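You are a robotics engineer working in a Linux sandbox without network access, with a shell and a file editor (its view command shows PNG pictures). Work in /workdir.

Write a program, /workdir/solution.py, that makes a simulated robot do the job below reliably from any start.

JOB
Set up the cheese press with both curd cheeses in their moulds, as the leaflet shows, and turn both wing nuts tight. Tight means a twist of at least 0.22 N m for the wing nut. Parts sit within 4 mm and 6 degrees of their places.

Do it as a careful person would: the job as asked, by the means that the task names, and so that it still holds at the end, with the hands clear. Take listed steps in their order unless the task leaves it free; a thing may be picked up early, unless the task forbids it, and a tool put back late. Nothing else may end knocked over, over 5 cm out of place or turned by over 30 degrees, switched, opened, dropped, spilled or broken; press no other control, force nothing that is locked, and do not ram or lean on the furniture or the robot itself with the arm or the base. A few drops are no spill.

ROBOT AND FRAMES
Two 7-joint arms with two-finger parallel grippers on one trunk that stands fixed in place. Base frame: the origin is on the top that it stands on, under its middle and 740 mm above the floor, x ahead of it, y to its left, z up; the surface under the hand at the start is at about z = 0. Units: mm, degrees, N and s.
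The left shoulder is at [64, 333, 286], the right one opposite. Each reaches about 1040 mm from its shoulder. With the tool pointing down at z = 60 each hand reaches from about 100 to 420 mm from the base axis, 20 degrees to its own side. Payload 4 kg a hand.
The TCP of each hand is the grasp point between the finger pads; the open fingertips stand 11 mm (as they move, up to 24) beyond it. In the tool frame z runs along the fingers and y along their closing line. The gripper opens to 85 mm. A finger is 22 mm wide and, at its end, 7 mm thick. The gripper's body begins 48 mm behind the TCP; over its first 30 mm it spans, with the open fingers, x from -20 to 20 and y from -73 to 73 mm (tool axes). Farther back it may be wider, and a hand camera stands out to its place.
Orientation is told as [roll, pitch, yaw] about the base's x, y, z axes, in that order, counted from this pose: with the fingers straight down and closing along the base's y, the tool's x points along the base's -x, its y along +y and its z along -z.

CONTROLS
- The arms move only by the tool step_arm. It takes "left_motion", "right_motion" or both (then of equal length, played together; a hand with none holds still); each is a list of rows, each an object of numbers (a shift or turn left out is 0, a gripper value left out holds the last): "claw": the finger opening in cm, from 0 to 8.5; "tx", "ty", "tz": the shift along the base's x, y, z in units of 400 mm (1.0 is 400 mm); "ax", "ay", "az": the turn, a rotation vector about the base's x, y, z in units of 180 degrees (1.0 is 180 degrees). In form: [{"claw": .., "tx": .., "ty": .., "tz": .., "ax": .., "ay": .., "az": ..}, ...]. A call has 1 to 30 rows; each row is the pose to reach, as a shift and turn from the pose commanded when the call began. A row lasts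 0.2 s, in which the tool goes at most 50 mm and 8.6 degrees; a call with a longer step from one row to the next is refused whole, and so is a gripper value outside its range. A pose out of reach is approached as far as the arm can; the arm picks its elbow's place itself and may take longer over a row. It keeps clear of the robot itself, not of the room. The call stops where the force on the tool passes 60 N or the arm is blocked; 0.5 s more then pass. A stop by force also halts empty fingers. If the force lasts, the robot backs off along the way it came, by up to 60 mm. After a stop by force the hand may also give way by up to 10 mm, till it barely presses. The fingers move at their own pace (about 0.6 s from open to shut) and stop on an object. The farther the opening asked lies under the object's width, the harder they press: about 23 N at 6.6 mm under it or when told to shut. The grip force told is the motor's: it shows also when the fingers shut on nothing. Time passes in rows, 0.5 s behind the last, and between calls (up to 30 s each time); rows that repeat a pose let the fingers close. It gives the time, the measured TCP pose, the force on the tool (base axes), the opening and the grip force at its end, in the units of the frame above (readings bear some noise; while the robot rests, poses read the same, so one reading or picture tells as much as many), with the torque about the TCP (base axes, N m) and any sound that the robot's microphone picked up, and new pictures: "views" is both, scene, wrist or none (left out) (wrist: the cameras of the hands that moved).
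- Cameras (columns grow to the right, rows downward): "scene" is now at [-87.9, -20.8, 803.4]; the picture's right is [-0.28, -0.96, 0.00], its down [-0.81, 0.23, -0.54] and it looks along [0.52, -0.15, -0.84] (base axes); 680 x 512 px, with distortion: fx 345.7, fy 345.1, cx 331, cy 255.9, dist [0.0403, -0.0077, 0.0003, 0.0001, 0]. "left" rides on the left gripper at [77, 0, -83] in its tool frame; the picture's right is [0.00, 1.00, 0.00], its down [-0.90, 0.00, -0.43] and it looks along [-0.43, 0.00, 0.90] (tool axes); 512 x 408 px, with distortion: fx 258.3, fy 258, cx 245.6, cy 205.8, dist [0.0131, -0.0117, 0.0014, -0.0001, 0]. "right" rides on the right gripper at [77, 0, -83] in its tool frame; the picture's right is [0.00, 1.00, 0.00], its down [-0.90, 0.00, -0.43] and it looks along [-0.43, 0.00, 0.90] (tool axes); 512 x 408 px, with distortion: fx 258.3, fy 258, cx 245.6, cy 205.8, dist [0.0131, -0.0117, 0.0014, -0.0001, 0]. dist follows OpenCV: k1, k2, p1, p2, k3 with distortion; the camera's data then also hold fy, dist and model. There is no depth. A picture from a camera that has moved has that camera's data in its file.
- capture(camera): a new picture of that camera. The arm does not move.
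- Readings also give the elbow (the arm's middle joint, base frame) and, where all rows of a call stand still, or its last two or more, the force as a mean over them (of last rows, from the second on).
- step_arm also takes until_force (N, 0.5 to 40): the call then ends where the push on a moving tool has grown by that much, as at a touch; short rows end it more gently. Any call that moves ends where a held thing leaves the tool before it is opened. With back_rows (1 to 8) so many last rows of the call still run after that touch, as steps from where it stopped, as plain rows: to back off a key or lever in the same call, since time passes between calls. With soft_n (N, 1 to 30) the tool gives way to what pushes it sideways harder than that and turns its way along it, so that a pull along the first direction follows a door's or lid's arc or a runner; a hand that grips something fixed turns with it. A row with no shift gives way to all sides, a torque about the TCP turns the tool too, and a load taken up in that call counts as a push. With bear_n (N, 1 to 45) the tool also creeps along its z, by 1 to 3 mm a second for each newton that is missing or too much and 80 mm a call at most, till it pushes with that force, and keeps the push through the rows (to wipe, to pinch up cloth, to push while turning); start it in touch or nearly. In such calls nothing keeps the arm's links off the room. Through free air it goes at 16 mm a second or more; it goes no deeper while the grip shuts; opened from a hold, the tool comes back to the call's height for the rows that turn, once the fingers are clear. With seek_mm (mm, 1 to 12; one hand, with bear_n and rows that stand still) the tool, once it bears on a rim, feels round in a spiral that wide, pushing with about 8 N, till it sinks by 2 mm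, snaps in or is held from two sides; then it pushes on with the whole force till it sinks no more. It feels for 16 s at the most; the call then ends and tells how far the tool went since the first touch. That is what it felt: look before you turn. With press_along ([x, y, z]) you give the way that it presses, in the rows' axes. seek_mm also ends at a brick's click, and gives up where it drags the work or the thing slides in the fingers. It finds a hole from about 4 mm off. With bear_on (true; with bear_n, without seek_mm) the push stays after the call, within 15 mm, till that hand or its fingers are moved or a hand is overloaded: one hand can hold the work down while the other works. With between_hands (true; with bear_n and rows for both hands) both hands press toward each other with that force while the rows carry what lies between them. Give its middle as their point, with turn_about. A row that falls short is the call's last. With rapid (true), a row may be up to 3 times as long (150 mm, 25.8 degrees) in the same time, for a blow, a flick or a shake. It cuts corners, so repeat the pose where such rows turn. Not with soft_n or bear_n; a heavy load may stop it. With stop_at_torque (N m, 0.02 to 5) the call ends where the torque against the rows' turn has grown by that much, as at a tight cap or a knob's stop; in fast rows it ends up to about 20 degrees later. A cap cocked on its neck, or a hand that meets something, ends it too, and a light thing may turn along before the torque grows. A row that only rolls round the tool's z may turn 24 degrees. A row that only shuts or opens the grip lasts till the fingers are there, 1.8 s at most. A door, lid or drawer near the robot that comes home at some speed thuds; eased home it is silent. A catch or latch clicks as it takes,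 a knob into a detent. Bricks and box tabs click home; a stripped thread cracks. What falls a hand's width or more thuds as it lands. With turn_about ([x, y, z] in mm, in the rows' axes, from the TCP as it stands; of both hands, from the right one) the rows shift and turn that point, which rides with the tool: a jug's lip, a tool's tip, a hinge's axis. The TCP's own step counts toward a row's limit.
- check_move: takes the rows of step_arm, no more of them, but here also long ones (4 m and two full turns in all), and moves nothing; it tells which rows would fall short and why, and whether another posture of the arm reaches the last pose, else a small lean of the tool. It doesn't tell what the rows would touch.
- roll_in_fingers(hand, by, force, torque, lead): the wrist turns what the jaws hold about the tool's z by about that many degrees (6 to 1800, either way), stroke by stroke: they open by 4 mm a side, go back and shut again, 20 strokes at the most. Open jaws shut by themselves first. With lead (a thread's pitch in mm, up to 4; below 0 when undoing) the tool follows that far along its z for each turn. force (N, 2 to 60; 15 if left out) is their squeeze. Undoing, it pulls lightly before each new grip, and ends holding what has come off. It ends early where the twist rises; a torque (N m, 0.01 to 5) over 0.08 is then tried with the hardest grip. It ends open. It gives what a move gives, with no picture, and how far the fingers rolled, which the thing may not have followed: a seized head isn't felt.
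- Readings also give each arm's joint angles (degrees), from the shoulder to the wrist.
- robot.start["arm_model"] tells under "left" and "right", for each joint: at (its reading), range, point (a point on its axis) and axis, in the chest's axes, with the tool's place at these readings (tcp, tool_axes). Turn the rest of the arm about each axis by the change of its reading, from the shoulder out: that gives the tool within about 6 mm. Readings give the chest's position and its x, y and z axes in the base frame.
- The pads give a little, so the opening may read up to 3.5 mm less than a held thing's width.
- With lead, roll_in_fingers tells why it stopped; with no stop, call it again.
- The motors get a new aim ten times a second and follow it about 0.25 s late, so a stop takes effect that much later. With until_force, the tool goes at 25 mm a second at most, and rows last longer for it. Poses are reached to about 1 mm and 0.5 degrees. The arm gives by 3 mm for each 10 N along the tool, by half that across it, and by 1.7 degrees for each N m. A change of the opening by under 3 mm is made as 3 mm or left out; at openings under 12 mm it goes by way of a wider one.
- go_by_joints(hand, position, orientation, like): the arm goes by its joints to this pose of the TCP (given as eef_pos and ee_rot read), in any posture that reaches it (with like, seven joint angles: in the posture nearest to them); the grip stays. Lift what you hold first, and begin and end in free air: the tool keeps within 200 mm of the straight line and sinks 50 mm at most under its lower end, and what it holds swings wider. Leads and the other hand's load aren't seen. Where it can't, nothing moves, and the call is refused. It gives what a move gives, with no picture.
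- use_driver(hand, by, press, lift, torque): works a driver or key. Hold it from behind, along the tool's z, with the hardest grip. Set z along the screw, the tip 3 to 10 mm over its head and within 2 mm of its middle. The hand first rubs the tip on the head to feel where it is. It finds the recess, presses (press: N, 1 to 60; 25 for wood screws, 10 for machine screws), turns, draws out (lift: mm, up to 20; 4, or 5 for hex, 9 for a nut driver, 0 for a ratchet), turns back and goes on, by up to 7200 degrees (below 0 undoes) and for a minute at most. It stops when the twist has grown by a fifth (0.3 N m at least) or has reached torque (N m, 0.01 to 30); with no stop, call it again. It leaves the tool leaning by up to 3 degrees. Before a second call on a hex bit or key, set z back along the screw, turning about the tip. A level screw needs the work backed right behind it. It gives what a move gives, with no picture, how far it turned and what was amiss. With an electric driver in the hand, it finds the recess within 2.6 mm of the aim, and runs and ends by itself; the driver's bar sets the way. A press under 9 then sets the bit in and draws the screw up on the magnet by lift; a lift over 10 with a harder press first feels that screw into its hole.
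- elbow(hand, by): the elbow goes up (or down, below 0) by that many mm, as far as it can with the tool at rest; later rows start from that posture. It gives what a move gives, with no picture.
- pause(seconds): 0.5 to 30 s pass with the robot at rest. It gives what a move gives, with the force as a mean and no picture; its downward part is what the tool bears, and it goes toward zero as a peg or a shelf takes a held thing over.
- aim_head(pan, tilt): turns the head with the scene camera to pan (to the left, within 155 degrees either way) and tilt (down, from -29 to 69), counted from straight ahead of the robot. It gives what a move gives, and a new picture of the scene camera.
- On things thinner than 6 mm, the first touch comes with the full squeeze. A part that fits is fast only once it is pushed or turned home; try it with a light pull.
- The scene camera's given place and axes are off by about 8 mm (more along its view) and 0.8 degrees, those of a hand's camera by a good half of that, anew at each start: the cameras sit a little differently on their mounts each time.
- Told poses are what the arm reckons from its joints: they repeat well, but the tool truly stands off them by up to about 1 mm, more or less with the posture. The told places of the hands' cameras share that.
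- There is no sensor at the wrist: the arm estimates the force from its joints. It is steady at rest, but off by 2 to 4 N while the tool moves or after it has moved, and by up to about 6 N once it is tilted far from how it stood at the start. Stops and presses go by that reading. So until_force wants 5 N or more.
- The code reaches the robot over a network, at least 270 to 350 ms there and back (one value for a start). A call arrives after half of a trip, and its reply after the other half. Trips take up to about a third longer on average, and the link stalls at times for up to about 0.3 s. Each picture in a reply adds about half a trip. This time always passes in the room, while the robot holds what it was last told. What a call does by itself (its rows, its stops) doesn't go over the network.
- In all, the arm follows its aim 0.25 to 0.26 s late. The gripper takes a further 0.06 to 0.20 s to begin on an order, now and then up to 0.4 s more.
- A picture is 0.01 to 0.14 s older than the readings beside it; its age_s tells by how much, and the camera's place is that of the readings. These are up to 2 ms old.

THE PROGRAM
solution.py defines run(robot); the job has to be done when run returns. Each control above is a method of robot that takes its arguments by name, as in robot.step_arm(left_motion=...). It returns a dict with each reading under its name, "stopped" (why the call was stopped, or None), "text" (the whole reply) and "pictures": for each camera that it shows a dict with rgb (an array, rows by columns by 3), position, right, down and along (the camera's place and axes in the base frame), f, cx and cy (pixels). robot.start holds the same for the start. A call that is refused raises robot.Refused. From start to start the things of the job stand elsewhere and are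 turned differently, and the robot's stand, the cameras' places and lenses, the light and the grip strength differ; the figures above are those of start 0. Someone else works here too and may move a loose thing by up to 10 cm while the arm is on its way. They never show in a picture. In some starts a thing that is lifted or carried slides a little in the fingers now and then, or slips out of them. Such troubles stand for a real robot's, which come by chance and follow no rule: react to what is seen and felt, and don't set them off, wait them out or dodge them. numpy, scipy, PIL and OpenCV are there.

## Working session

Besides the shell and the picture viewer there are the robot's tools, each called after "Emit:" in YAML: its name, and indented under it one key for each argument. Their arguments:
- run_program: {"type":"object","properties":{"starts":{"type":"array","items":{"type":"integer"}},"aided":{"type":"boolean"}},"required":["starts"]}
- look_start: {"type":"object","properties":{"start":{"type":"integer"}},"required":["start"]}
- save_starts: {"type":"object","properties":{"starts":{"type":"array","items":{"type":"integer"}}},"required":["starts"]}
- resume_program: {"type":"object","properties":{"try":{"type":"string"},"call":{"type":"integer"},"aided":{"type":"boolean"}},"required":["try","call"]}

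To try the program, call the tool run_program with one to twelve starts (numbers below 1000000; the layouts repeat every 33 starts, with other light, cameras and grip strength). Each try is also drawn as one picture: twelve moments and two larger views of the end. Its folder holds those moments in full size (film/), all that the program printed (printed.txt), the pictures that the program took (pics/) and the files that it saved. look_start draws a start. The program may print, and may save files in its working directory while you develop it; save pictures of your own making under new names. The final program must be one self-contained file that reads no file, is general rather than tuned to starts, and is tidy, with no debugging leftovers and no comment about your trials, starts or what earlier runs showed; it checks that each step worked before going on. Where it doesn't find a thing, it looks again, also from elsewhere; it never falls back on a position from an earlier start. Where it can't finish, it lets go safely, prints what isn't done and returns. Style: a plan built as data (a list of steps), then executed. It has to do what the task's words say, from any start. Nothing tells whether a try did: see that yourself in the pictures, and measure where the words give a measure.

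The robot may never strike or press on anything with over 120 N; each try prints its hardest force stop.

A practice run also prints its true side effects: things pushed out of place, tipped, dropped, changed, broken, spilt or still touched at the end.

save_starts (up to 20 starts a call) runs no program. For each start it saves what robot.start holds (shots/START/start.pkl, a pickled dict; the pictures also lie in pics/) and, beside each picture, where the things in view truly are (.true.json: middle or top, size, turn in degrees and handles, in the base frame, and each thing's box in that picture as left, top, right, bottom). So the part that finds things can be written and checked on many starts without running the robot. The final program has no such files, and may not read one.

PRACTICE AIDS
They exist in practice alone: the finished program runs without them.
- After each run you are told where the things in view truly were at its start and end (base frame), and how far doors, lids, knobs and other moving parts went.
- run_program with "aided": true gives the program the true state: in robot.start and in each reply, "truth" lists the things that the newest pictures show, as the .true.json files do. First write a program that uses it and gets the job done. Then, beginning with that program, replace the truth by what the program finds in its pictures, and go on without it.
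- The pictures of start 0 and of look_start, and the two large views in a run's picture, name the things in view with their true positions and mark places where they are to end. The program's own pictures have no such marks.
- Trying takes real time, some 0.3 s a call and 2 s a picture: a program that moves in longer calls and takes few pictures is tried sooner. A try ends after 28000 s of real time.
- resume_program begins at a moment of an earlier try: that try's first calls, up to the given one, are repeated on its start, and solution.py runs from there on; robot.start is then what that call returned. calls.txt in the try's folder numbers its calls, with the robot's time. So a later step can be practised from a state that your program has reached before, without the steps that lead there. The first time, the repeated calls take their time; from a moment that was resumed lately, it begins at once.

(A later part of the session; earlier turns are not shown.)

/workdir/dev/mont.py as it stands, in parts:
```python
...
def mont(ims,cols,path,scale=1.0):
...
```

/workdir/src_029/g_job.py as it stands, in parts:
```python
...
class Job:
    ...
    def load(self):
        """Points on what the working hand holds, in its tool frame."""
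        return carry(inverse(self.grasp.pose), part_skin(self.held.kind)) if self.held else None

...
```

Emit:
run_program:
  starts: [200,201,202,203,204,205,206,207,208,209,210,211]

```text
start 200: the program ran to its end; ended at 1178 s after 415 calls; force stops 0; side effects: none; picture: runs/029_start200/film.png
truly, at the start (base frame, mm): cheese press base middle [313.0, 163.0, 80.0], turned 172.0 degrees; whey tray middle [636.0, 292.0, 9.0], turned -91.0 degrees; wooden press bar middle [200.0, -200.0, 8.0], turned 43.0 degrees; red top bar middle [246.0, -298.0, 6.0], turned 22.0 degrees; cheese mould middle [466.0, 0.0, 24.0], turned -33.0 degrees; curd cheese middle [409.0, -130.0, 17.0], turned 103.0 degrees; wooden follower middle [870.0, 306.0, 14.0], turned -116.0 degrees; press spring middle [4.0, -237.0, 12.0], turned 57.0 degrees; cheese mould middle [475.0, 348.0, 24.0], turned 52.0 degrees; curd cheese middle [176.0, 34.0, 17.0], turned 50.0 degrees; wooden follower middle [832.0, 412.0, 14.0], turned 31.0 degrees; press spring middle [-26.0, -141.0, 12.0], turned 7.0 degrees; wing nut middle [756.0, 224.0, 9.0], turned -22.0 degrees; wing nut middle [717.0, 167.0, 9.0], turned 49.0 degrees; cheese press leaflet middle [632.0, -142.0, 133.0], turned -133.0 degrees; curd board middle [202.0, -81.0, 5.0], turned -135.0 degrees
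truly, at the end (base frame, mm): cheese press base middle [312.0, 163.0, 80.0], turned 172.0 degrees; whey tray middle [312.0, 163.0, 33.0], turned 171.0 degrees; wooden press bar middle [312.0, 164.0, 102.0], turned 171.0 degrees; red top bar middle [313.0, 164.0, 139.0], turned -8.0 degrees; cheese mould middle [353.0, 158.0, 52.0], turned -55.0 degrees; wooden follower middle [273.0, 170.0, 80.0], turned 130.0 degrees; cheese mould middle [272.0, 169.0, 52.0], turned -4.0 degrees; wooden follower middle [352.0, 157.0, 80.0], turned -127.0 degrees; wing nut middle [413.0, 148.0, 154.0], turned 32.0 degrees; wing nut middle [212.0, 178.0, 155.0], turned 153.0 degrees
The press is set up and both wing nuts are tight.

start 201: the program ran to its end; ended at 1133 s after 397 calls; force stops 0; side effects: none; picture: runs/029_start201/film.png
truly, at the start (base frame, mm): cheese press base middle [336.0, 140.0, 80.0], turned 139.0 degrees; whey tray middle [499.0, 234.0, 9.0], turned 116.0 degrees; wooden press bar middle [205.0, -204.0, 8.0], turned -135.0 degrees; red top bar middle [227.0, -280.0, 6.0], turned -127.0 degrees; cheese mould middle [742.0, 104.0, 24.0], turned 77.0 degrees; curd cheese middle [162.0, -128.0, 27.0], turned 127.0 degrees; wooden follower middle [679.0, 194.0, 14.0], turned -32.0 degrees; press spring middle [277.0, 23.0, 12.0], turned 174.0 degrees; cheese mould middle [377.0, 384.0, 24.0], turned -101.0 degrees; curd cheese middle [365.0, -79.0, 17.0], turned -112.0 degrees; wooden follower middle [553.0, 64.0, 14.0], turned 14.0 degrees; press spring middle [33.0, -210.0, 12.0], turned -95.0 degrees; wing nut middle [644.0, 344.0, 9.0], turned -165.0 degrees; wing nut middle [671.0, 271.0, 9.0], turned -127.0 degrees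; cheese press leaflet middle [586.0, -161.0, 133.0], turned -135.0 degrees; curd board middle [206.0, -81.0, 5.0], turned -144.0 degrees
truly, at the end (base frame, mm): cheese press base middle [335.0, 140.0, 80.0], turned 139.0 degrees; whey tray middle [337.0, 140.0, 33.0], turned 139.0 degrees; wooden press bar middle [336.0, 140.0, 102.0], turned -41.0 degrees; red top bar middle [336.0, 141.0, 140.0], turned 139.0 degrees; cheese mould middle [367.0, 114.0, 52.0], turned 50.0 degrees; wooden follower middle [367.0, 113.0, 79.0], turned -28.0 degrees; press spring middle [260.0, 206.0, 123.0], turned 148.0 degrees; cheese mould middle [307.0, 166.0, 52.0], turned -82.0 degrees; wooden follower middle [306.0, 166.0, 80.0], turned 32.0 degrees; wing nut middle [412.0, 73.0, 154.0], turned 164.0 degrees; wing nut middle [259.0, 207.0, 156.0], turned 141.0 degrees
The press is set up and both wing nuts are tight.

start 202: the program ran to its end; ended at 1251 s after 460 calls; force stops 0; side effects: none; picture: runs/029_start202/film.png
truly, at the start (base frame, mm): cheese press base middle [354.0, -74.0, 80.0], turned 173.0 degrees; whey tray middle [248.0, 177.0, 9.0], turned 6.0 degrees; wooden press bar middle [392.0, -389.0, 8.0], turned -88.0 degrees; red top bar middle [447.0, -347.0, 6.0], turned -90.0 degrees; cheese mould middle [457.0, 115.0, 24.0], turned -23.0 degrees; curd cheese middle [574.0, -395.0, 17.0], turned -170.0 degrees; wooden follower middle [374.0, 275.0, 14.0], turned -87.0 degrees; press spring middle [337.0, -590.0, 12.0], turned 36.0 degrees; cheese mould middle [517.0, 263.0, 24.0], turned 51.0 degrees; curd cheese middle [258.0, -305.0, 23.0], turned 65.0 degrees; wooden follower middle [243.0, 383.0, 14.0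], turned 38.0 degrees; wing nut middle [209.0, 282.0, 9.0], turned -115.0 degrees; wing nut middle [481.0, 365.0, 9.0], turned 139.0 degrees; cheese press leaflet middle [632.0, -83.0, 133.0], turned -94.0 degrees; curd board middle [300.0, -386.0, 5.0], turned -100.0 degrees
truly, at the end (base frame, mm): cheese press base middle [353.0, -74.0, 80.0], turned 173.0 degrees; whey tray middle [354.0, -74.0, 33.0], turned -7.0 degrees; wooden press bar middle [354.0, -73.0, 102.0], turned 173.0 degrees; red top bar middle [354.0, -74.0, 140.0], turned -7.0 degrees; cheese mould middle [392.0, -79.0, 52.0], turned -1.0 degrees; wooden follower middle [392.0, -78.0, 80.0], turned -154.0 degrees; cheese mould middle [315.0, -69.0, 52.0], turned -32.0 degrees; wooden follower middle [314.0, -70.0, 80.0], turned 124.0 degrees; wing nut middle [252.0, -61.0, 155.0], turned -38.0 degrees; wing nut middle [455.0, -87.0, 154.0], turned -159.0 degrees
set the tray in its place: the tray is not where it was
set the first cheese in its place: the cheese has to be taken another way
The press is set up and both wing nuts are tight.

start 203: the program ran to its end; ended at 1289 s after 478 calls; force stops 0; side effects: none; picture: runs/029_start203/film.png
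truly, at the start (base frame, mm): cheese press base middle [333.0, 143.0, 80.0], turned -143.0 degrees; whey tray middle [491.0, 298.0, 9.0], turned -42.0 degrees; wooden press bar middle [207.0, -201.0, 8.0], turned -136.0 degrees; red top bar middle [412.0, -131.0, 6.0], turned -123.0 degrees; cheese mould middle [651.0, 194.0, 24.0], turned -78.0 degrees; curd cheese middle [276.0, -291.0, 17.0], turned -91.0 degrees; wooden follower middle [709.0, 380.0, 14.0], turned 3.0 degrees; press spring middle [401.0, -9.0, 12.0], turned -139.0 degrees; cheese mould middle [559.0, 107.0, 24.0], turned 108.0 degrees; curd cheese middle [46.0, -119.0, 17.0], turned -167.0 degrees; wooden follower middle [535.0, 438.0, 14.0], turned -107.0 degrees; press spring middle [95.0, 35.0, 12.0], turned -165.0 degrees; wing nut middle [459.0, 89.0, 9.0], turned 94.0 degrees; wing nut middle [830.0, 306.0, 9.0], turned -86.0 degrees; cheese press leaflet middle [614.0, -148.0, 133.0], turned -135.0 degrees; curd board middle [202.0, -81.0, 5.0], turned -135.0 degrees
truly, at the end (base frame, mm): cheese press base middle [333.0, 143.0, 80.0], turned -143.0 degrees; whey tray middle [334.0, 143.0, 33.0], turned -143.0 degrees; wooden press bar middle [333.0, 144.0, 102.0], turned -143.0 degrees; red top bar middle [333.0, 143.0, 140.0], turned -143.0 degrees; cheese mould middle [303.0, 118.0, 52.0], turned -131.0 degrees; wooden follower middle [304.0, 119.0, 80.0], turned 9.0 degrees; cheese mould middle [367.0, 165.0, 52.0], turned 68.0 degrees; wooden follower middle [367.0, 165.0, 80.0], turned -131.0 degrees; wing nut middle [415.0, 204.0, 155.0], turned 112.0 degrees; wing nut middle [251.0, 82.0, 154.0], turned 79.0 degrees
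set the second mould in its place: the mould is not where it was
The press is set up and both wing nuts are tight.

start 204: the program ran to its end; ended at 1263 s after 451 calls; force stops 0; side effects: none; picture: runs/029_start204/film.png
truly, at the start (base frame, mm): cheese press base middle [255.0, -47.0, 80.0], turned 138.0 degrees; whey tray middle [180.0, 193.0, 9.0], turned 174.0 degrees; wooden press bar middle [564.0, -392.0, 8.0], turned -101.0 degrees; red top bar middle [650.0, -409.0, 6.0], turned -89.0 degrees; cheese mould middle [516.0, 36.0, 24.0], turned -146.0 degrees; curd cheese middle [293.0, -498.0, 17.0], turned 115.0 degrees; wooden follower middle [426.0, 324.0, 14.0], turned -84.0 degrees; press spring middle [423.0, -427.0, 12.0], turned 126.0 degrees; cheese mould middle [522.0, 195.0, 24.0], turned -60.0 degrees; curd cheese middle [307.0, -377.0, 27.0], turned 56.0 degrees; wooden follower middle [502.0, 318.0, 14.0], turned 91.0 degrees; press spring middle [206.0, -281.0, 12.0], turned 3.0 degrees; wing nut middle [487.0, -68.0, 9.0], turned -79.0 degrees; wing nut middle [344.0, 289.0, 9.0], turned -54.0 degrees; cheese press leaflet middle [688.0, 0.0, 133.0], turned -87.0 degrees; curd board middle [342.0, -331.0, 5.0], turned -92.0 degrees
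truly, at the end (base frame, mm): cheese press base middle [255.0, -47.0, 80.0], turned 138.0 degrees; whey tray middle [256.0, -46.0, 33.0], turned 138.0 degrees; wooden press bar middle [255.0, -46.0, 102.0], turned -42.0 degrees; red top bar middle [255.0, -45.0, 140.0], turned -42.0 degrees; cheese mould middle [285.0, -73.0, 52.0], turned -113.0 degrees; wooden follower middle [227.0, -19.0, 80.0], turned 158.0 degrees; cheese mould middle [227.0, -20.0, 52.0], turned -87.0 degrees; wooden follower middle [285.0, -72.0, 80.0], turned 78.0 degrees; press spring middle [329.0, -115.0, 121.0], turned 36.0 degrees; wing nut middle [180.0, 22.0, 155.0], turned 25.0 degrees; wing nut middle [330.0, -115.0, 154.0], turned 90.0 degrees
set the red bar in its place: the red bar is not where it was
The press is set up and both wing nuts are tight.

start 205: the program ran to its end; ended at 1326 s after 441 calls; force stops 0; side effects: none; picture: runs/029_start205/film.png
truly, at the start (base frame, mm): cheese press base middle [442.0, 77.0, 80.0], turned -47.0 degrees; whey tray middle [459.0, 358.0, 9.0], turned 119.0 degrees; wooden press bar middle [232.0, -170.0, 8.0], turned -133.0 degrees; red top bar middle [202.0, -336.0, 6.0], turned -146.0 degrees; cheese mould middle [562.0, 167.0, 24.0], turned -146.0 degrees; curd cheese middle [388.0, -148.0, 17.0], turned -36.0 degrees; wooden follower middle [651.0, 210.0, 14.0], turned -51.0 degrees; press spring middle [-9.0, -167.0, 12.0], turned 119.0 degrees; cheese mould middle [845.0, 124.0, 24.0], turned 179.0 degrees; curd cheese middle [206.0, 31.0, 17.0], turned -50.0 degrees; wooden follower middle [611.0, 454.0, 14.0], turned 79.0 degrees; press spring middle [99.0, 35.0, 12.0], turned 164.0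 degrees; wing nut middle [737.0, 63.0, 9.0], turned -104.0 degrees; wing nut middle [725.0, 334.0, 9.0], turned 17.0 degrees; cheese press leaflet middle [584.0, -177.0, 133.0], turned -134.0 degrees; curd board middle [166.0, -117.0, 5.0], turned -135.0 degrees
truly, at the end (base frame, mm): cheese press base middle [442.0, 77.0, 80.0], turned -47.0 degrees; whey tray middle [443.0, 78.0, 33.0], turned 133.0 degrees; wooden press bar middle [443.0, 77.0, 102.0], turned 133.0 degrees; red top bar middle [443.0, 77.0, 140.0], turned 133.0 degrees; cheese mould middle [471.0, 49.0, 52.0], turned 167.0 degrees; wooden follower middle [471.0, 48.0, 79.0], turned -51.0 degrees; press spring middle [373.0, 150.0, 123.0], turned -125.0 degrees; cheese mould middle [415.0, 105.0, 52.0], turned -32.0 degrees; wooden follower middle [416.0, 104.0, 80.0], turned 63.0 degrees; press spring middle [510.0, 4.0, 121.0], turned 58.0 degrees; wing nut middle [512.0, 3.0, 154.0], turned 59.0 degrees; wing nut middle [372.0, 151.0, 156.0], turned -120.0 degrees
look for the parts: the left arm may not go that way: it found no way there; nothing moved
The press is set up and both wing nuts are tight.

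start 206: the program ran to its end; ended at 1258 s after 457 calls; force stops 0; side effects: none; picture: runs/029_start206/film.png
truly, at the start (base frame, mm): cheese press base middle [365.0, -139.0, 80.0], turned -125.0 degrees; whey tray middle [305.0, 187.0, 9.0], turned 49.0 degrees; wooden press bar middle [483.0, -439.0, 8.0], turned -93.0 degrees; red top bar middle [640.0, -565.0, 6.0], turned -111.0 degrees; cheese mould middle [557.0, -238.0, 24.0], turned -87.0 degrees; curd cheese middle [586.0, -392.0, 17.0], turned 136.0 degrees; wooden follower middle [594.0, 295.0, 14.0], turned -40.0 degrees; press spring middle [315.0, -563.0, 12.0], turned 62.0 degrees; cheese mould middle [672.0, 130.0, 24.0], turned 35.0 degrees; curd cheese middle [359.0, -658.0, 17.0], turned 76.0 degrees; wooden follower middle [534.0, 193.0, 14.0], turned -37.0 degrees; press spring middle [211.0, -370.0, 12.0], turned 9.0 degrees; wing nut middle [584.0, -127.0, 9.0], turned -33.0 degrees; wing nut middle [508.0, 103.0, 9.0], turned 99.0 degrees; curd board middle [400.0, -465.0, 5.0], turned -90.0 degrees; cheese press leaflet middle [740.0, -201.0, 133.0], turned -89.0 degrees
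truly, at the end (base frame, mm): cheese press base middle [366.0, -138.0, 80.0], turned -125.0 degrees; whey tray middle [366.0, -140.0, 33.0], turned 55.0 degrees; wooden press bar middle [367.0, -138.0, 102.0], turned -125.0 degrees; red top bar middle [366.0, -139.0, 140.0], turned 55.0 degrees; cheese mould middle [345.0, -171.0, 52.0], turned -62.0 degrees; wooden follower middle [389.0, -109.0, 80.0], turned -136.0 degrees; cheese mould middle [390.0, -108.0, 52.0], turned -16.0 degrees; wooden follower middle [344.0, -172.0, 80.0], turned -87.0 degrees; press spring middle [309.0, -221.0, 121.0], turned 19.0 degrees; wing nut middle [307.0, -222.0, 154.0], turned -50.0 degrees; wing nut middle [424.0, -55.0, 155.0], turned 114.0 degrees
The press is set up and both wing nuts are tight.

start 207: the program ran to its end; ended at 1219 s after 414 calls; force stops 0; side effects: none; picture: runs/029_start207/film.png
truly, at the start (base frame, mm): cheese press base middle [234.0, -110.0, 80.0], turned -42.0 degrees; whey tray middle [257.0, 97.0, 9.0], turned 177.0 degrees; wooden press bar middle [379.0, -451.0, 8.0], turned -91.0 degrees; red top bar middle [600.0, -426.0, 6.0], turned -112.0 degrees; cheese mould middle [467.0, 38.0, 24.0], turned 65.0 degrees; wooden follower middle [174.0, 380.0, 14.0], turned 8.0 degrees; press spring middle [148.0, -309.0, 12.0], turned 132.0 degrees; cheese mould middle [479.0, 240.0, 24.0], turned -112.0 degrees; curd cheese middle [474.0, -302.0, 17.0], turned 61.0 degrees; wooden follower middle [261.0, 254.0, 14.0], turned 48.0 degrees; press spring middle [164.0, -375.0, 12.0], turned -158.0 degrees; wing nut middle [529.0, 319.0, 9.0], turned -73.0 degrees; wing nut middle [486.0, -66.0, 9.0], turned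 -158.0 degrees; cheese press leaflet middle [638.0, -69.0, 133.0], turned -91.0 degrees; curd board middle [300.0, -365.0, 5.0], turned -90.0 degrees
truly, at the end (base frame, mm): cheese press base middle [234.0, -110.0, 80.0], turned -43.0 degrees; whey tray middle [234.0, -109.0, 33.0], turned 137.0 degrees; wooden press bar middle [234.0, -110.0, 102.0], turned -43.0 degrees; red top bar middle [235.0, -109.0, 139.0], turned -43.0 degrees; cheese mould middle [205.0, -82.0, 52.0], turned 37.0 degrees; wooden follower middle [206.0, -83.0, 80.0], turned 40.0 degrees; press spring middle [307.0, -179.0, 121.0], turned 162.0 degrees; cheese mould middle [264.0, -135.0, 52.0], turned -126.0 degrees; wooden follower middle [263.0, -136.0, 80.0], turned 5.0 degrees; press spring middle [161.0, -42.0, 122.0], turned 174.0 degrees; wing nut middle [159.0, -41.0, 155.0], turned 118.0 degrees; wing nut middle [309.0, -179.0, 154.0], turned 72.0 degrees
The press is set up and both wing nuts are tight.

start 208: the program ran to its end; ended at 1288 s after 456 calls; force stops 0; side effects: none; picture: runs/029_start208/film.png
truly, at the start (base frame, mm): cheese press base middle [293.0, -167.0, 80.0], turned -86.0 degrees; whey tray middle [255.0, 110.0, 9.0], turned -90.0 degrees; wooden press bar middle [332.0, -446.0, 8.0], turned -92.0 degrees; red top bar middle [407.0, -301.0, 6.0], turned 91.0 degrees; cheese mould middle [441.0, -105.0, 24.0], turned -69.0 degrees; curd cheese middle [148.0, -171.0, 17.0], turned -22.0 degrees; wooden follower middle [471.0, 332.0, 14.0], turned -74.0 degrees; press spring middle [215.0, -530.0, 12.0], turned 10.0 degrees; cheese mould middle [432.0, 180.0, 24.0], turned -4.0 degrees; curd cheese middle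 [423.0, -671.0, 17.0], turned -129.0 degrees; wooden follower middle [144.0, 241.0, 14.0], turned 152.0 degrees; press spring middle [413.0, -475.0, 12.0], turned -57.0 degrees; wing nut middle [412.0, 41.0, 9.0], turned 6.0 degrees; wing nut middle [125.0, 77.0, 9.0], turned 137.0 degrees; cheese press leaflet middle [595.0, -125.0, 133.0], turned -89.0 degrees; curd board middle [250.0, -415.0, 5.0], turned -90.0 degrees
truly, at the end (base frame, mm): cheese press base middle [294.0, -166.0, 80.0], turned -86.0 degrees; whey tray middle [295.0, -166.0, 33.0], turned -86.0 degrees; wooden press bar middle [294.0, -166.0, 102.0], turned 94.0 degrees; red top bar middle [294.0, -167.0, 140.0], turned 94.0 degrees; cheese mould middle [298.0, -205.0, 52.0], turned -65.0 degrees; wooden follower middle [291.0, -125.0, 80.0], turned 171.0 degrees; press spring middle [300.0, -266.0, 121.0], turned 85.0 degrees; cheese mould middle [292.0, -126.0, 52.0], turned -13.0 degrees; wooden follower middle [298.0, -204.0, 80.0], turned -159.0 degrees; press spring middle [286.0, -66.0, 123.0], turned 70.0 degrees; wing nut middle [286.0, -65.0, 156.0], turned -172.0 degrees; wing nut middle [301.0, -268.0, 154.0], turned 15.0 degrees; curd board middle [250.0, -415.0, 5.0], turned -90.0 degrees
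set the second cheese in its place: the cheese is not where it was
set the wooden bar in its place: the wooden bar jams 27 mm over its seat
The press is set up and both wing nuts are tight.

start 209: the program ran to its end; ended at 1642 s after 590 calls; force stops 0; side effects: none; picture: runs/029_start209/film.png
truly, at the start (base frame, mm): cheese press base middle [293.0, 99.0, 80.0], turned -133.0 degrees; whey tray middle [459.0, 290.0, 9.0], turned -137.0 degrees; wooden press bar middle [-76.0, 75.0, 8.0], turned 31.0 degrees; red top bar middle [190.0, -277.0, 6.0], turned 121.0 degrees; cheese mould middle [209.0, 347.0, 24.0], turned -43.0 degrees; curd cheese middle [-36.0, -157.0, 17.0], turned 50.0 degrees; wooden follower middle [467.0, 428.0, 14.0], turned -127.0 degrees; press spring middle [101.0, 90.0, 12.0], turned 133.0 degrees; cheese mould middle [576.0, 257.0, 24.0], turned 178.0 degrees; curd cheese middle [93.0, -126.0, 27.0], turned 56.0 degrees; wooden follower middle [746.0, 199.0, 14.0], turned -48.0 degrees; press spring middle [-74.0, -220.0, 12.0], turned -42.0 degrees; wing nut middle [473.0, 179.0, 9.0], turned 176.0 degrees; wing nut middle [592.0, 389.0, 9.0], turned -60.0 degrees; cheese press leaflet middle [579.0, -34.0, 133.0], turned -135.0 degrees
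truly, at the end (base frame, mm): cheese press base middle [292.0, 98.0, 80.0], turned -133.0 degrees; whey tray middle [293.0, 98.0, 33.0], turned -133.0 degrees; wooden press bar middle [292.0, 98.0, 102.0], turned 47.0 degrees; red top bar middle [293.0, 97.0, 140.0], turned 47.0 degrees; cheese mould middle [266.0, 70.0, 52.0], turned 10.0 degrees; wooden follower middle [321.0, 126.0, 80.0], turned -140.0 degrees; cheese mould middle [321.0, 127.0, 52.0], turned 119.0 degrees; wooden follower middle [266.0, 71.0, 80.0], turned -166.0 degrees; wing nut middle [362.0, 172.0, 156.0], turned 122.0 degrees; wing nut middle [222.0, 24.0, 154.0], turned 71.0 degrees
set the second mould in its place: the mould is not where it was
set the second mould in its place: the left arm was stopped: stopped in row 8 (left hand): the held thing left the tool; the commanded pose is now the measured one
set the red bar in its place: the red bar is not in the fingers as it should be
set the red bar in its place: the red bar has left the fingers
The press is set up and both wing nuts are tight.

start 210: the program ran to its end; ended at 1689 s after 573 calls; force stops 0; side effects: none; picture: runs/029_start210/film.png
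truly, at the start (base frame, mm): cheese press base middle [342.0, -89.0, 80.0], turned -172.0 degrees; whey tray middle [430.0, 165.0, 9.0], turned -92.0 degrees; wooden press bar middle [484.0, -401.0, 8.0], turned -92.0 degrees; red top bar middle [555.0, -403.0, 6.0], turned 89.0 degrees; cheese mould middle [580.0, -76.0, 24.0], turned -139.0 degrees; curd cheese middle [705.0, -388.0, 17.0], turned 66.0 degrees; wooden follower middle [693.0, 281.0, 14.0], turned -133.0 degrees; press spring middle [271.0, -311.0, 12.0], turned -30.0 degrees; cheese mould middle [535.0, 180.0, 24.0], turned 104.0 degrees; curd cheese middle [491.0, -627.0, 17.0], turned 149.0 degrees; wooden follower middle [670.0, 179.0, 14.0], turned 15.0 degrees; press spring middle [236.0, -427.0, 12.0], turned 176.0 degrees; wing nut middle [339.0, 390.0, 9.0], turned 118.0 degrees; wing nut middle [347.0, 190.0, 9.0], turned -84.0 degrees; curd board middle [400.0, -365.0, 5.0], turned -90.0 degrees; cheese press leaflet middle [750.0, -87.0, 133.0], turned -92.0 degrees
truly, at the end (base frame, mm): cheese press base middle [342.0, -89.0, 80.0], turned -172.0 degrees; whey tray middle [343.0, -90.0, 33.0], turned -172.0 degrees; wooden press bar middle [343.0, -90.0, 102.0], turned 7.0 degrees; red top bar middle [342.0, -90.0, 140.0], turned -173.0 degrees; cheese mould middle [382.0, -85.0, 52.0], turned -132.0 degrees; wooden follower middle [304.0, -97.0, 80.0], turned 130.0 degrees; press spring middle [442.0, -78.0, 123.0], turned -25.0 degrees; cheese mould middle [304.0, -96.0, 52.0], turned 112.0 degrees; wooden follower middle [382.0, -84.0, 80.0], turned -8.0 degrees; press spring middle [243.0, -104.0, 121.0], turned 24.0 degrees; wing nut middle [241.0, -103.0, 154.0],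 turned -85.0 degrees; wing nut middle [443.0, -76.0, 156.0], turned 61.0 degrees
set the tray in its place: the left arm was stopped: stopped in row 7 (left hand): the held thing left the tool; the commanded pose is now the measured one
set the second cheese in its place: the right arm was stopped: stopped in row 7 (right hand): the held thing left the tool; the commanded pose is now the measured one
set the second spring in its place: the left arm was stopped: stopped (left hand): the held thing left the tool; the commanded pose is now the measured one
set the second spring in its place: the left arm was stopped: stopped (left hand): the held thing left the tool; the commanded pose is now the measured one
set the red bar in its place: the right arm was stopped: stopped in row 5 (right hand): the held thing left the tool; the commanded pose is now the measured one
The press is set up and both wing nuts are tight.

start 211: the program ran to its end; ended at 1617 s after 566 calls; force stops 0; side effects: none; picture: runs/029_start211/film.png
truly, at the start (base frame, mm): cheese press base middle [369.0, -129.0, 80.0], turned -44.0 degrees; whey tray middle [92.0, -134.0, 9.0], turned 150.0 degrees; wooden press bar middle [339.0, -337.0, 8.0], turned -27.0 degrees; red top bar middle [762.0, -188.0, 6.0], turned 3.0 degrees; cheese mould middle [487.0, -63.0, 24.0], turned 16.0 degrees; curd cheese middle [570.0, -239.0, 27.0], turned 2.0 degrees; wooden follower middle [53.0, 135.0, 14.0], turned 102.0 degrees; press spring middle [704.0, -512.0, 12.0], turned 39.0 degrees; cheese mould middle [174.0, 107.0, 24.0], turned 123.0 degrees; curd cheese middle [538.0, -549.0, 17.0], turned 15.0 degrees; wooden follower middle [248.0, 200.0, 14.0], turned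 129.0 degrees; press spring middle [604.0, -478.0, 12.0], turned -171.0 degrees; wing nut middle [331.0, 97.0, 9.0], turned 69.0 degrees; wing nut middle [348.0, 251.0, 9.0], turned -147.0 degrees; cheese press leaflet middle [565.0, 105.0, 133.0], turned -42.0 degrees; curd board middle [598.0, -309.0, 5.0], turned -51.0 degrees
truly, at the end (base frame, mm): cheese press base middle [370.0, -129.0, 80.0], turned -44.0 degrees; whey tray middle [370.0, -129.0, 33.0], turned 136.0 degrees; wooden press bar middle [370.0, -128.0, 102.0], turned -44.0 degrees; red top bar middle [370.0, -128.0, 140.0], turned -44.0 degrees; cheese mould middle [399.0, -157.0, 52.0], turned -11.0 degrees; wooden follower middle [341.0, -100.0, 80.0], turned 43.0 degrees; cheese mould middle [341.0, -100.0, 52.0], turned 125.0 degrees; wooden follower middle [398.0, -156.0, 80.0], turned 55.0 degrees; press spring middle [298.0, -58.0, 122.0], turned -156.0 degrees; wing nut middle [296.0, -58.0, 155.0], turned 76.0 degrees; wing nut middle [444.0, -199.0, 154.0], turned 60.0 degrees
set the second mould in its place: the mould is not where it was
set the first cheese in its place: the right arm was stopped: stopped in row 5 (right hand): the held thing left the tool; the commanded pose is now the measured one
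set the wooden bar in its place: the wooden bar jams 25 mm over its seat
set the wooden bar in its place: the press is not where it was
set the second wing nut in its place: the right arm was stopped: stopped (right hand): the held thing left the tool; the commanded pose is now the measured one
set the second wing nut in its place: the right arm was stopped: stopped (right hand): the held thing left the tool; the commanded pose is now the measured one
set the second wing nut in its place: the right arm was stopped: stopped in row 8 (right hand): the held thing left the tool; the commanded pose is now the measured one
set the second wing nut in its place: the wing nut has left the fingers
The press is set up and both wing nuts are tight.
```

View /workdir/runs/029_start211/film.png

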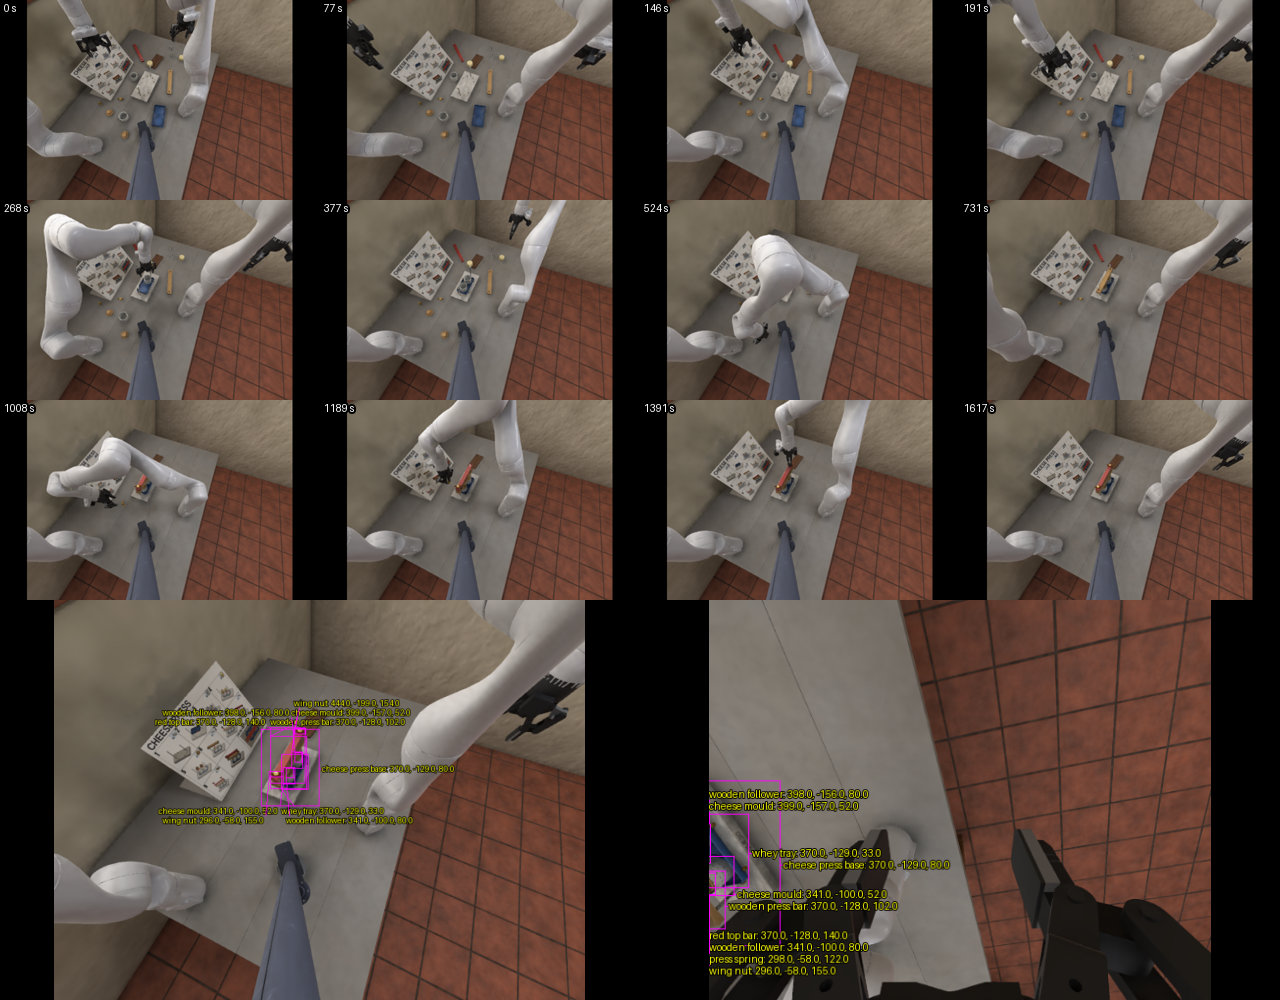

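```bash
cd /workdir; ls runs/029_start208 runs/029_start208/film; ls runs/029_start208/pics | wc -l; ls runs/029_start208/pics | sed -n '100,130p' | tr '\n' ' '; head -c 600 runs/029_start208/pics/$(ls runs/029_start208/pics | grep json | sed -n 60p)
```

```text
runs/029_start208:
calls.txt
film
film.png
pics
printed.txt
solution.py

runs/029_start208/film:
00_0s.png
01_34s.png
02_119s.png
03_183s.png
04_235s.png
05_331s.png
06_413s.png
07_576s.png
08_721s.png
09_891s.png
10_1224s.png
11_1288s.png
244
163_right.png 167_right.json 167_right.png 171_right.json 171_right.png 173_right.json 173_right.png 175_right.json 175_right.png 180_right.json 180_right.png 187_left.json 187_left.png 189_left.json 189_left.png 193_left.json 193_left.png 196_left.json 196_left.png 198_left.json 198_left.png 200_left.json 200_left.png 205_left.json 205_left.png 213_right.json 213_right.png 215_right.json 215_right.png 219_right.json 219_right.png {"position": [351.1, -176.6, 240.9], "right": [-0.6485, -0.7612, 0.0017], "down": [-0.6872, 0.5864, 0.4289], "along": [-0.3274, 0.277, -0.9034], "f": 258.3, "cx": 245.6, "cy": 205.8, "fy": 258.0, "dist": [0.0131, -0.0117, 0.0014, -0.0001, 0], "model": "radial", "age_s": 0.091}
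```

```bash
cd /workdir; cat > dev/c60.py <<'E'
# list pictures of a run with camera places:  run t0 t1 [montage]
import sys,json,glob,re,cv2,numpy as np; from mont import mont
run,t0,t1=sys.argv[1],float(sys.argv[2]),float(sys.argv[3])
T={int(l.split()[0]):(float(l.split()[1]),l.split()[3]) for l in open(f'/workdir/runs/{run}/calls.txt') if l[0].isdigit()}
ims=[]
for f in sorted(glob.glob(f'/workdir/runs/{run}/pics/*.json')):
    n=int(f.split('/')[-1][:3])
    if n in T and t0<=T[n][0]<=t1 and 'true' not in f:
        j=json.load(open(f)); print(n,T[n][0],f.split('_')[-1][:-5],np.round(j['position']),end=' | ')
        im=cv2.imread(f[:-4]+'png')[:,:,::-1].copy(); im=(255*(im/np.percentile(im,99.7)).clip(0,1)**0.8).astype(np.uint8); cv2.putText(im,'%d %.0f'%(n,T[n][0]),(3,24),0,.8,(255,0,0),2); ims.append(im)
if len(sys.argv)>4: mont(ims[:12],4,'/workdir/v/c60.png',float(sys.argv[4]))
E
cd dev; python3 c60.py 029_start208 560 720; echo; python3 c60.py 029_start211 600 760
```

```text
213 568.1 right [152. 230. 229.] | 215 570.7 right [132. 254. 175.] | 219 586.4 right [154. 231. 230.] | 223 603.6 right [ 281. -207.  323.] | 225 605.7 right [ 279. -208.  270.] | 227 610.3 right [ 280. -206.  234.] | 232 626.6 right [ 280. -206.  271.] | 235 647.0 right [ 331. -465.  208.] | 237 655.5 right [ 332. -450.  154.] | 242 664.6 right [ 331. -465.  209.] | 245 671.4 right [ 348. -161.  301.] | 247 674.1 right [ 293. -164.  298.] | 254 690.5 right [ 293. -165.  430.] | 257 700.3 right [ 142. -121.  208.] | 265 718.5 right [216. -11. 141.] | 
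231 604.9 right [107. 190. 200.] | 234 612.1 right [ 416. -121.  293.] | 236 617.1 right [ 416. -120.  240.] | 238 623.0 right [ 416. -119.  204.] | 243 645.2 right [ 416. -121.  241.] | 247 659.4 right [ 421. -380.  189.] | 249 665.4 right [ 421. -380.  134.] | 253 671.7 right [ 421. -380.  189.] | 256 676.2 right [ 473. -153.  282.] | 258 680.6 right [ 439. -195.  280.] | 265 700.0 right [ 438. -195.  410.] | 268 709.1 right [ 372. -335.  190.] | 275 731.2 right [ 430. -340.  141.] | 278 739.0 right [ 429. -190.  140.] | 287 754.9 left [ 368. -330.  189.] | 289 757.1 left [ 370. -329.  133.] | 
```

```bash
cd /workdir/dev; python3 c60.py 029_start208 660 702 1 >/dev/null; cp ../v/c60.png ../v/a.png; python3 c60.py 029_start211 670 710 1 > /dev/null; python3 -c "
import cv2,numpy as np
a=cv2.imread('/workdir/v/a.png')[:408];b=cv2.imread('/workdir/v/c60.png')[:408]
cv2.imwrite('/workdir/v/j.png',cv2.resize(np.vstack([a,b]),None,fx=.8,fy=.8,interpolation=cv2.INTER_AREA))"; sed -n '245,255p' ../runs/029_start208/calls.txt | tr '\n' '|'; sed -n '256,266p' ../runs/029_start211/calls.txt | tr '\n' '|'
```

```text
245 671.4 s step_arm|246 671.7 s capture|247 674.1 s go_by_joints|248 674.4 s capture|249 676.8 s step_arm|250 677.1 s capture|251 683.9 s step_arm|252 685.5 s step_arm|253 688.7 s step_arm|254 690.5 s step_arm|255 690.8 s capture|256 676.2 s capture|257 678.9 s go_by_joints|258 680.6 s go_by_joints|259 680.9 s capture|260 684.0 s step_arm|261 684.5 s capture|262 694.4 s step_arm|263 697.0 s go_by_joints|264 697.4 s capture|265 700.0 s step_arm|266 700.4 s capture|
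```

View /workdir/v/j.png

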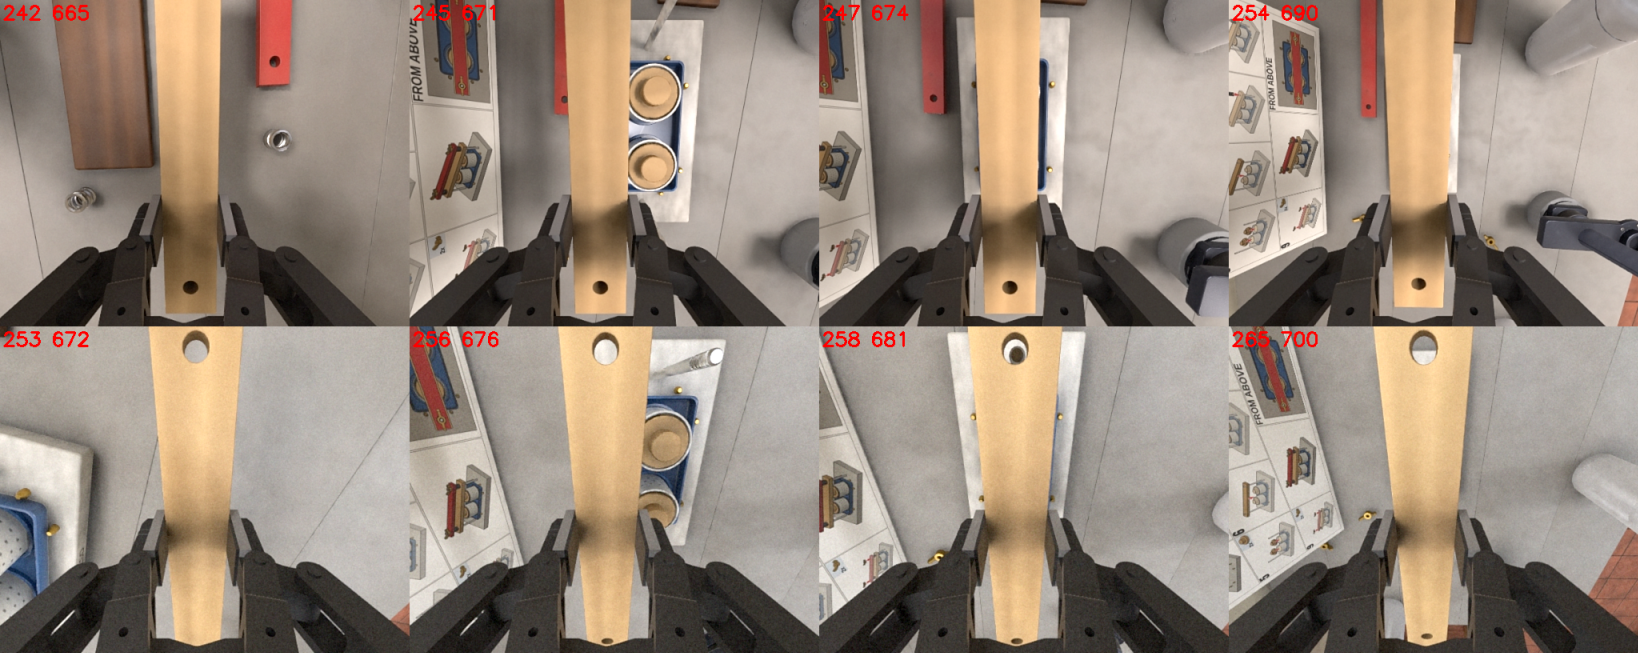

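```bash
cd /workdir; for r in 029_start208 029_start211; do awk '$1>=232 && $1<=300 {printf "%s:%s:%s ", $1,$2,substr($4,1,4)}' runs/$r/calls.txt; echo; ls runs/$r/pics | grep png | awk -F_ '$1>=225 && $1<=295 {printf "%s ",$1}'; echo; head -3 runs/$r/calls.txt; done; grep -h "felt" runs/02[0348]*/trace.txt | cut -c1-420 | head; grep -h -A14 "STEP set the wooden bar" runs/024*/trace.txt | grep -c lower; for d in runs/02[034]*; do awk '/STEP/{c=($0~/wooden bar/)} c&&/  lower/{printf "%s %s | ", $1, substr($0,index($0,"lower")+6,22)" "$(NF-3)}' $d/trace.txt; echo; done | tr -s ' ' | cut -c1-200
```

```text
232:626.6:go_b 233:629.0:go_b 234:629.3:capt 235:647.0:go_b 236:650.6:go_b 237:655.5:go_b 238:658.3:go_b 239:661.1:go_b 240:661.4:capt 241:664.4:step 242:664.6:capt 243:667.4:step 244:669.2:step 245:671.4:step 246:671.7:capt 247:674.1:go_b 248:674.4:capt 249:676.8:step 250:677.1:capt 251:683.9:step 252:685.5:step 253:688.7:step 254:690.5:step 255:690.8:capt 256:692.0:step 257:700.3:go_b 258:703.0:go_b 259:707.3:go_b 260:711.1:go_b 261:711.4:capt 262:714.1:step 263:714.4:capt 264:717.0:step 265:718.5:step 266:720.7:step 267:721.1:capt 268:726.0:go_b 269:726.4:capt 270:728.1:step 271:728.4:capt 272:734.6:step 273:736.3:step 274:738.9:step 275:740.9:step 276:741.2:capt 277:742.4:step 278:750.7:go_b 279:755.8:go_b 280:756.1:capt 281:758.3:step 282:758.6:capt 283:761.1:step 284:762.9:step 285:765.3:step 286:765.6:capt 287:770.6:go_b 288:771.0:capt 289:772.7:step 290:773.0:capt 291:779.4:step 292:781.0:step 293:783.4:step 294:785.2:step 295:785.5:capt 296:786.8:step 297:794.3:go_b 298:801.4:go_b 299:801.7:capt 300:804.6:step 
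225 227 232 235 237 242 245 247 254 257 265 268 275 277 281 283 285 291 
1 0.2 s capture
2 14.6 s go_by_joints
3 16.8 s go_by_joints
232:609.8:go_b 233:610.2:capt 234:612.1:step 235:615.2:step 236:617.1:step 237:619.3:step 238:623.0:go_b 239:623.5:capt 240:627.0:go_b 241:628.5:go_b 242:628.9:capt 243:645.2:go_b 244:648.5:go_b 245:651.9:go_b 246:654.8:go_b 247:659.4:go_b 248:662.4:go_b 249:665.4:go_b 250:665.7:capt 251:668.7:step 252:669.1:capt 253:671.7:step 254:673.6:step 255:675.9:step 256:676.2:capt 257:678.9:go_b 258:680.6:go_b 259:680.9:capt 260:684.0:step 261:684.5:capt 262:694.4:step 263:697.0:go_b 264:697.4:capt 265:700.0:step 266:700.4:capt 267:707.4:step 268:709.1:step 269:712.5:step 270:714.4:step 271:714.8:capt 272:716.1:step 273:724.0:go_b 274:726.8:go_b 275:731.2:go_b 276:733.5:go_b 277:736.5:go_b 278:739.0:go_b 279:739.4:capt 280:741.5:step 281:741.9:capt 282:744.5:step 283:746.7:step 284:749.0:step 285:749.4:capt 286:754.4:go_b 287:754.9:capt 288:756.8:step 289:757.1:capt 290:763.5:step 291:765.2:step 292:767.9:step 293:769.9:step 294:770.3:capt 295:771.7:step 296:775.8:go_b 297:779.1:go_b 298:779.5:capt 299:781.5:step 300:781.9:capt 
226 231 234 236 238 243 247 249 253 256 258 265 268 275 278 287 289 293 
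1 0.3 s capture
2 15.0 s go_by_joints
3 17.8 s go_by_joints
705   felt 0.14 [-1.15  1.4   0.14 -0.17 -0.17  0.07] time: 705.3
612   felt -7.34 [-2.33 -0.03 -7.34  0.12  0.13  0.04] time: 611.6
682   felt -1.29 [-1.04  0.11 -1.29 -3.69 -3.96 -0.92] time: 682.0
591   felt 1.04 [-1.15  0.15  1.04  3.03 -1.09  0.13] time: 590.8
622   felt -10.25 [ -4.38  -1.32 -10.25  -0.13  -0.1   -0.07] time: 622.2
726   felt -0.28 [-1.31 -1.27 -0.28  0.01 -0.19  0.16] time: 726.2
809   felt -0.49 [ 0.04  0.81 -0.49  0.18  0.18  0.05] time: 809.4
1646   felt -4.60 [-1.66 -2.21 -4.6   0.42 -0.45 -2.06] time: 1646.0
11
498 None -0.56 [ 2. -0.8 2. | 516 None -0.28 [ 1.4 -0.3 [ | 
600 None 0.05 [ 0.2 -1.1 [ | 620 None -0.25 [ 0.1 -0.6 [ | 
560 None 0.28 [-2.2 -0.5 [-2.2 | 580 None -0.31 [-1.3 -0.1 -0.31 | 
557 None -0.04 [ 0.9 0.8 [ | 576 stopped in row 29 (rig [ | 
489 None -0.64 [1.2 1.4 0. -0.64 | 508 None -0.16 [ 2.7 -0.2 [ | 
534 None -0.71 [-1.1 0.2 -0.71 | 553 stopped in row 29 (rig 0.51 | 
536 None 0.01 [0.3 0.4 0.9 0.01 | 556 None -0.45 [0.1 0.3 3. -0.45 | 
538 None -0.27 [ 1. -0.9 [ | 558 stopped in row 28 (rig [ | 
561 None -0.17 [1.2 1.1 2. -0.17 | 648 None -0.50 [0.8 2.3 3. -0.50 | 667 stopped in row 19 (rig 33.11 | 668 stopped in row 2 (righ 32.81 | 
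627 None 0.11 [-0.5 -1.9 0.11 | 647 stopped in row 29 (rig [-1.3 | 
626 None 0.08 [-0.8 -0.8 0.08 | 659 None -1.12 [ 2.3 -4.5 2.3 | 684 None 0.02 [ 0.3 -3.5 [ | 708 None -0.11 [ 0. -3.1 [ | 
595 None -0.21 [-0.3 2.6 -0.21 | 615 None -0.27 [ 0. -1. [ | 
581 None 0.09 [-0.5 -2. - 0.09 | 600 stopped in row 28 (rig -0.16 | 
547 None -0.89 [ 0.3 -0.3 [ | 566 stopped in row 17 (rig 40.03 | 570 stopped in row 14 (rig 0.23 | 
531 None -0.64 [ 1.8 -0.7 [ | 551 stopped in row 29 (rig 0.01 | 

579 None -0.42 [-1.8 -0.4 -0.42 | 598 stopped in row 29 (rig 0.26 | 
567 None 0.16 [1.7 0. 1.5 0.16 | 583 stopped in row 20 (rig 30.84 | 584 stopped in row 2 (righ 30.84 | 
494 None -0.01 [2.1 0.3 1. [2.1 | 514 None -0.23 [ 1.3 -0.7 [ | 
521 None -0.25 [-1.1 0.1 -0.25 | 542 stopped in row 29 (rig [ | 
539 None -0.37 [0.6 0.3 1. -0.37 | 560 None 0.04 [1.2 0.9 3.5 0.04 | 
588 None -0.11 [0.2 0.7 1. -0.11 | 606 stopped in row 29 (rig [-0.3 | 
586 None -0.40 [-0.7 -1.8 -0.40 | 604 stopped in row 29 (lef 0.66 | 
562 None -0.83 [ 0.2 -0.6 [ | 580 stopped in row 16 (lef [ | 584 stopped in row 14 (lef 0.35 | 
540 None -0.46 [ 1.5 -0.1 [ | 559 stopped in row 28 (rig [ | 
607 None -0.52 [ 1.6 -0.8 [ | 626 stopped in row 29 (lef [ | 
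542 None 0.47 [-1. 0.2 0.47 | 561 stopped in row 29 (rig 0.38 | 
543 None -0.40 [0.1 0.9 0. -0.40 | 564 stopped in row 29 (lef 0.30 | 
502 None -0.18 [-0.5 -1.6 -0.18 | 522 stopped in row 29 (lef 0.4 | 
646 None -0.15 [ 0.9 -1.6 [ | 666 stopped in row 28 (rig [ | 
616 None 0.04 [ 0.5 -1.1 [ | 634 stopped in row 28 (lef 0.30 | 
605 None -0.74 [-2.2 0.6 -0.74 | 624 stopped in row 29 (rig 0.15 | 
569 None 0.10 [ 2. -1.6 [ | 596 None -0.19 [-1.6 -0.9 -0.19 | 
```

```bash
cd /workdir; for r in 029_start208 029_start211; do python3 - $r <<'E'
import sys,re
L=[l.split() for l in open(f'/workdir/runs/{sys.argv[1]}/calls.txt')]
s=''.join(l[3][0] for l in L)
for m in re.finditer(r'cs{5,8}c',s):
    a,b=m.span()
    if a<420: print(sys.argv[1],L[a][0],L[a][1],[round(float(L[i][1])-float(L[i-1][1]),1) for i in range(a+1,b)])
E
done; grep -h -B6 -A6 "felt" runs/02[0348]*/trace.txt | grep  'STEP\|lower\|felt\|seated' | cut -c1-170 | head -40
```

```text
029_start208 215 570.7 [5.2, 1.3, 6.6, 2.6, 2.7, 0.3]
029_start211 224 572.5 [5.1, 1.4, 11.0, 2.6, 2.9, 0.3]
029_start211 345 876.2 [3.5, 1.9, 3.5, 1.7, 1.7, 2.0, 0.5]
698   lower stopped in row 12 (right hand): the force on the tool change 7.64 [-2.8 -0.7  1.4]
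701   lower stopped in row 6 (right hand): the force on the tool changed 7.64 [-2.5 -0.3  1.4]
705   felt 0.14 [-1.15  1.4   0.14 -0.17 -0.17  0.07] time: 705.3
604   lower stopped in row 17 (right hand): the force on the tool change 21.86 [-0.7 -0.2 -0.6]
606   lower stopped in row 2 (right hand): the force on the tool changed 21.36 [-0.2 -1.4  1.5]
612   felt -7.34 [-2.33 -0.03 -7.34  0.12  0.13  0.04] time: 611.6
667   lower stopped in row 19 (right hand): the force on the tool change 33.11 [1.9 1.6 2.8]
668   lower stopped in row 2 (right hand): the force on the tool changed 32.81 [0.8 1.4 1.4]
682   felt -1.29 [-1.04  0.11 -1.29 -3.69 -3.96 -0.92] time: 682.0
583   lower stopped in row 20 (right hand): the force on the tool change 30.84 [2.9 0.7 2.4]
584   lower stopped in row 2 (right hand): the force on the tool changed 30.84 [2.5 0.7 2.1]
591   felt 1.04 [-1.15  0.15  1.04  3.03 -1.09  0.13] time: 590.8
610   lower stopped in row 13 (right hand): the force on the tool change 43.75 [ 0.2 -0.6  2.4]
612   lower stopped in row 7 (right hand): the force on the tool changed 18.35 [-0.1  0.5  3. ]
613   lower stopped in row 2 (right hand): the force on the tool changed 18.35 [-0.6  0.9  1.7]
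622   felt -10.25 [ -4.38  -1.32 -10.25  -0.13  -0.1   -0.07] time: 622.2
720   lower stopped in row 11 (right hand): the force on the tool change 7.02 [-1.3 -0.1  0.7]
722   lower stopped in row 4 (right hand): the force on the tool changed 7.02 [-1.3 -0.1  0.5]
726   felt -0.28 [-1.31 -1.27 -0.28  0.01 -0.19  0.16] time: 726.2
804   lower stopped in row 11 (right hand): the force on the tool change 6.91 [-0.5  1.   2.3]
806   lower stopped in row 4 (right hand): the force on the tool changed 6.81 [-0.8 -0.3  2. ]
809   felt -0.49 [ 0.04  0.81 -0.49  0.18  0.18  0.05] time: 809.4
1622   lower stopped in row 10 (right hand): the force on the tool change 50.50 [2.2 2.1 0.1]
1624   lower stopped in row 6 (right hand): the force on the tool changed 50.50 [0.9 1.9 0.4]
1646   felt -4.60 [-1.66 -2.21 -4.6   0.42 -0.45 -2.06] time: 1646.0
```

```bash
cd /workdir; cmp solution.py final_029.py && echo same
```

```text
same
```

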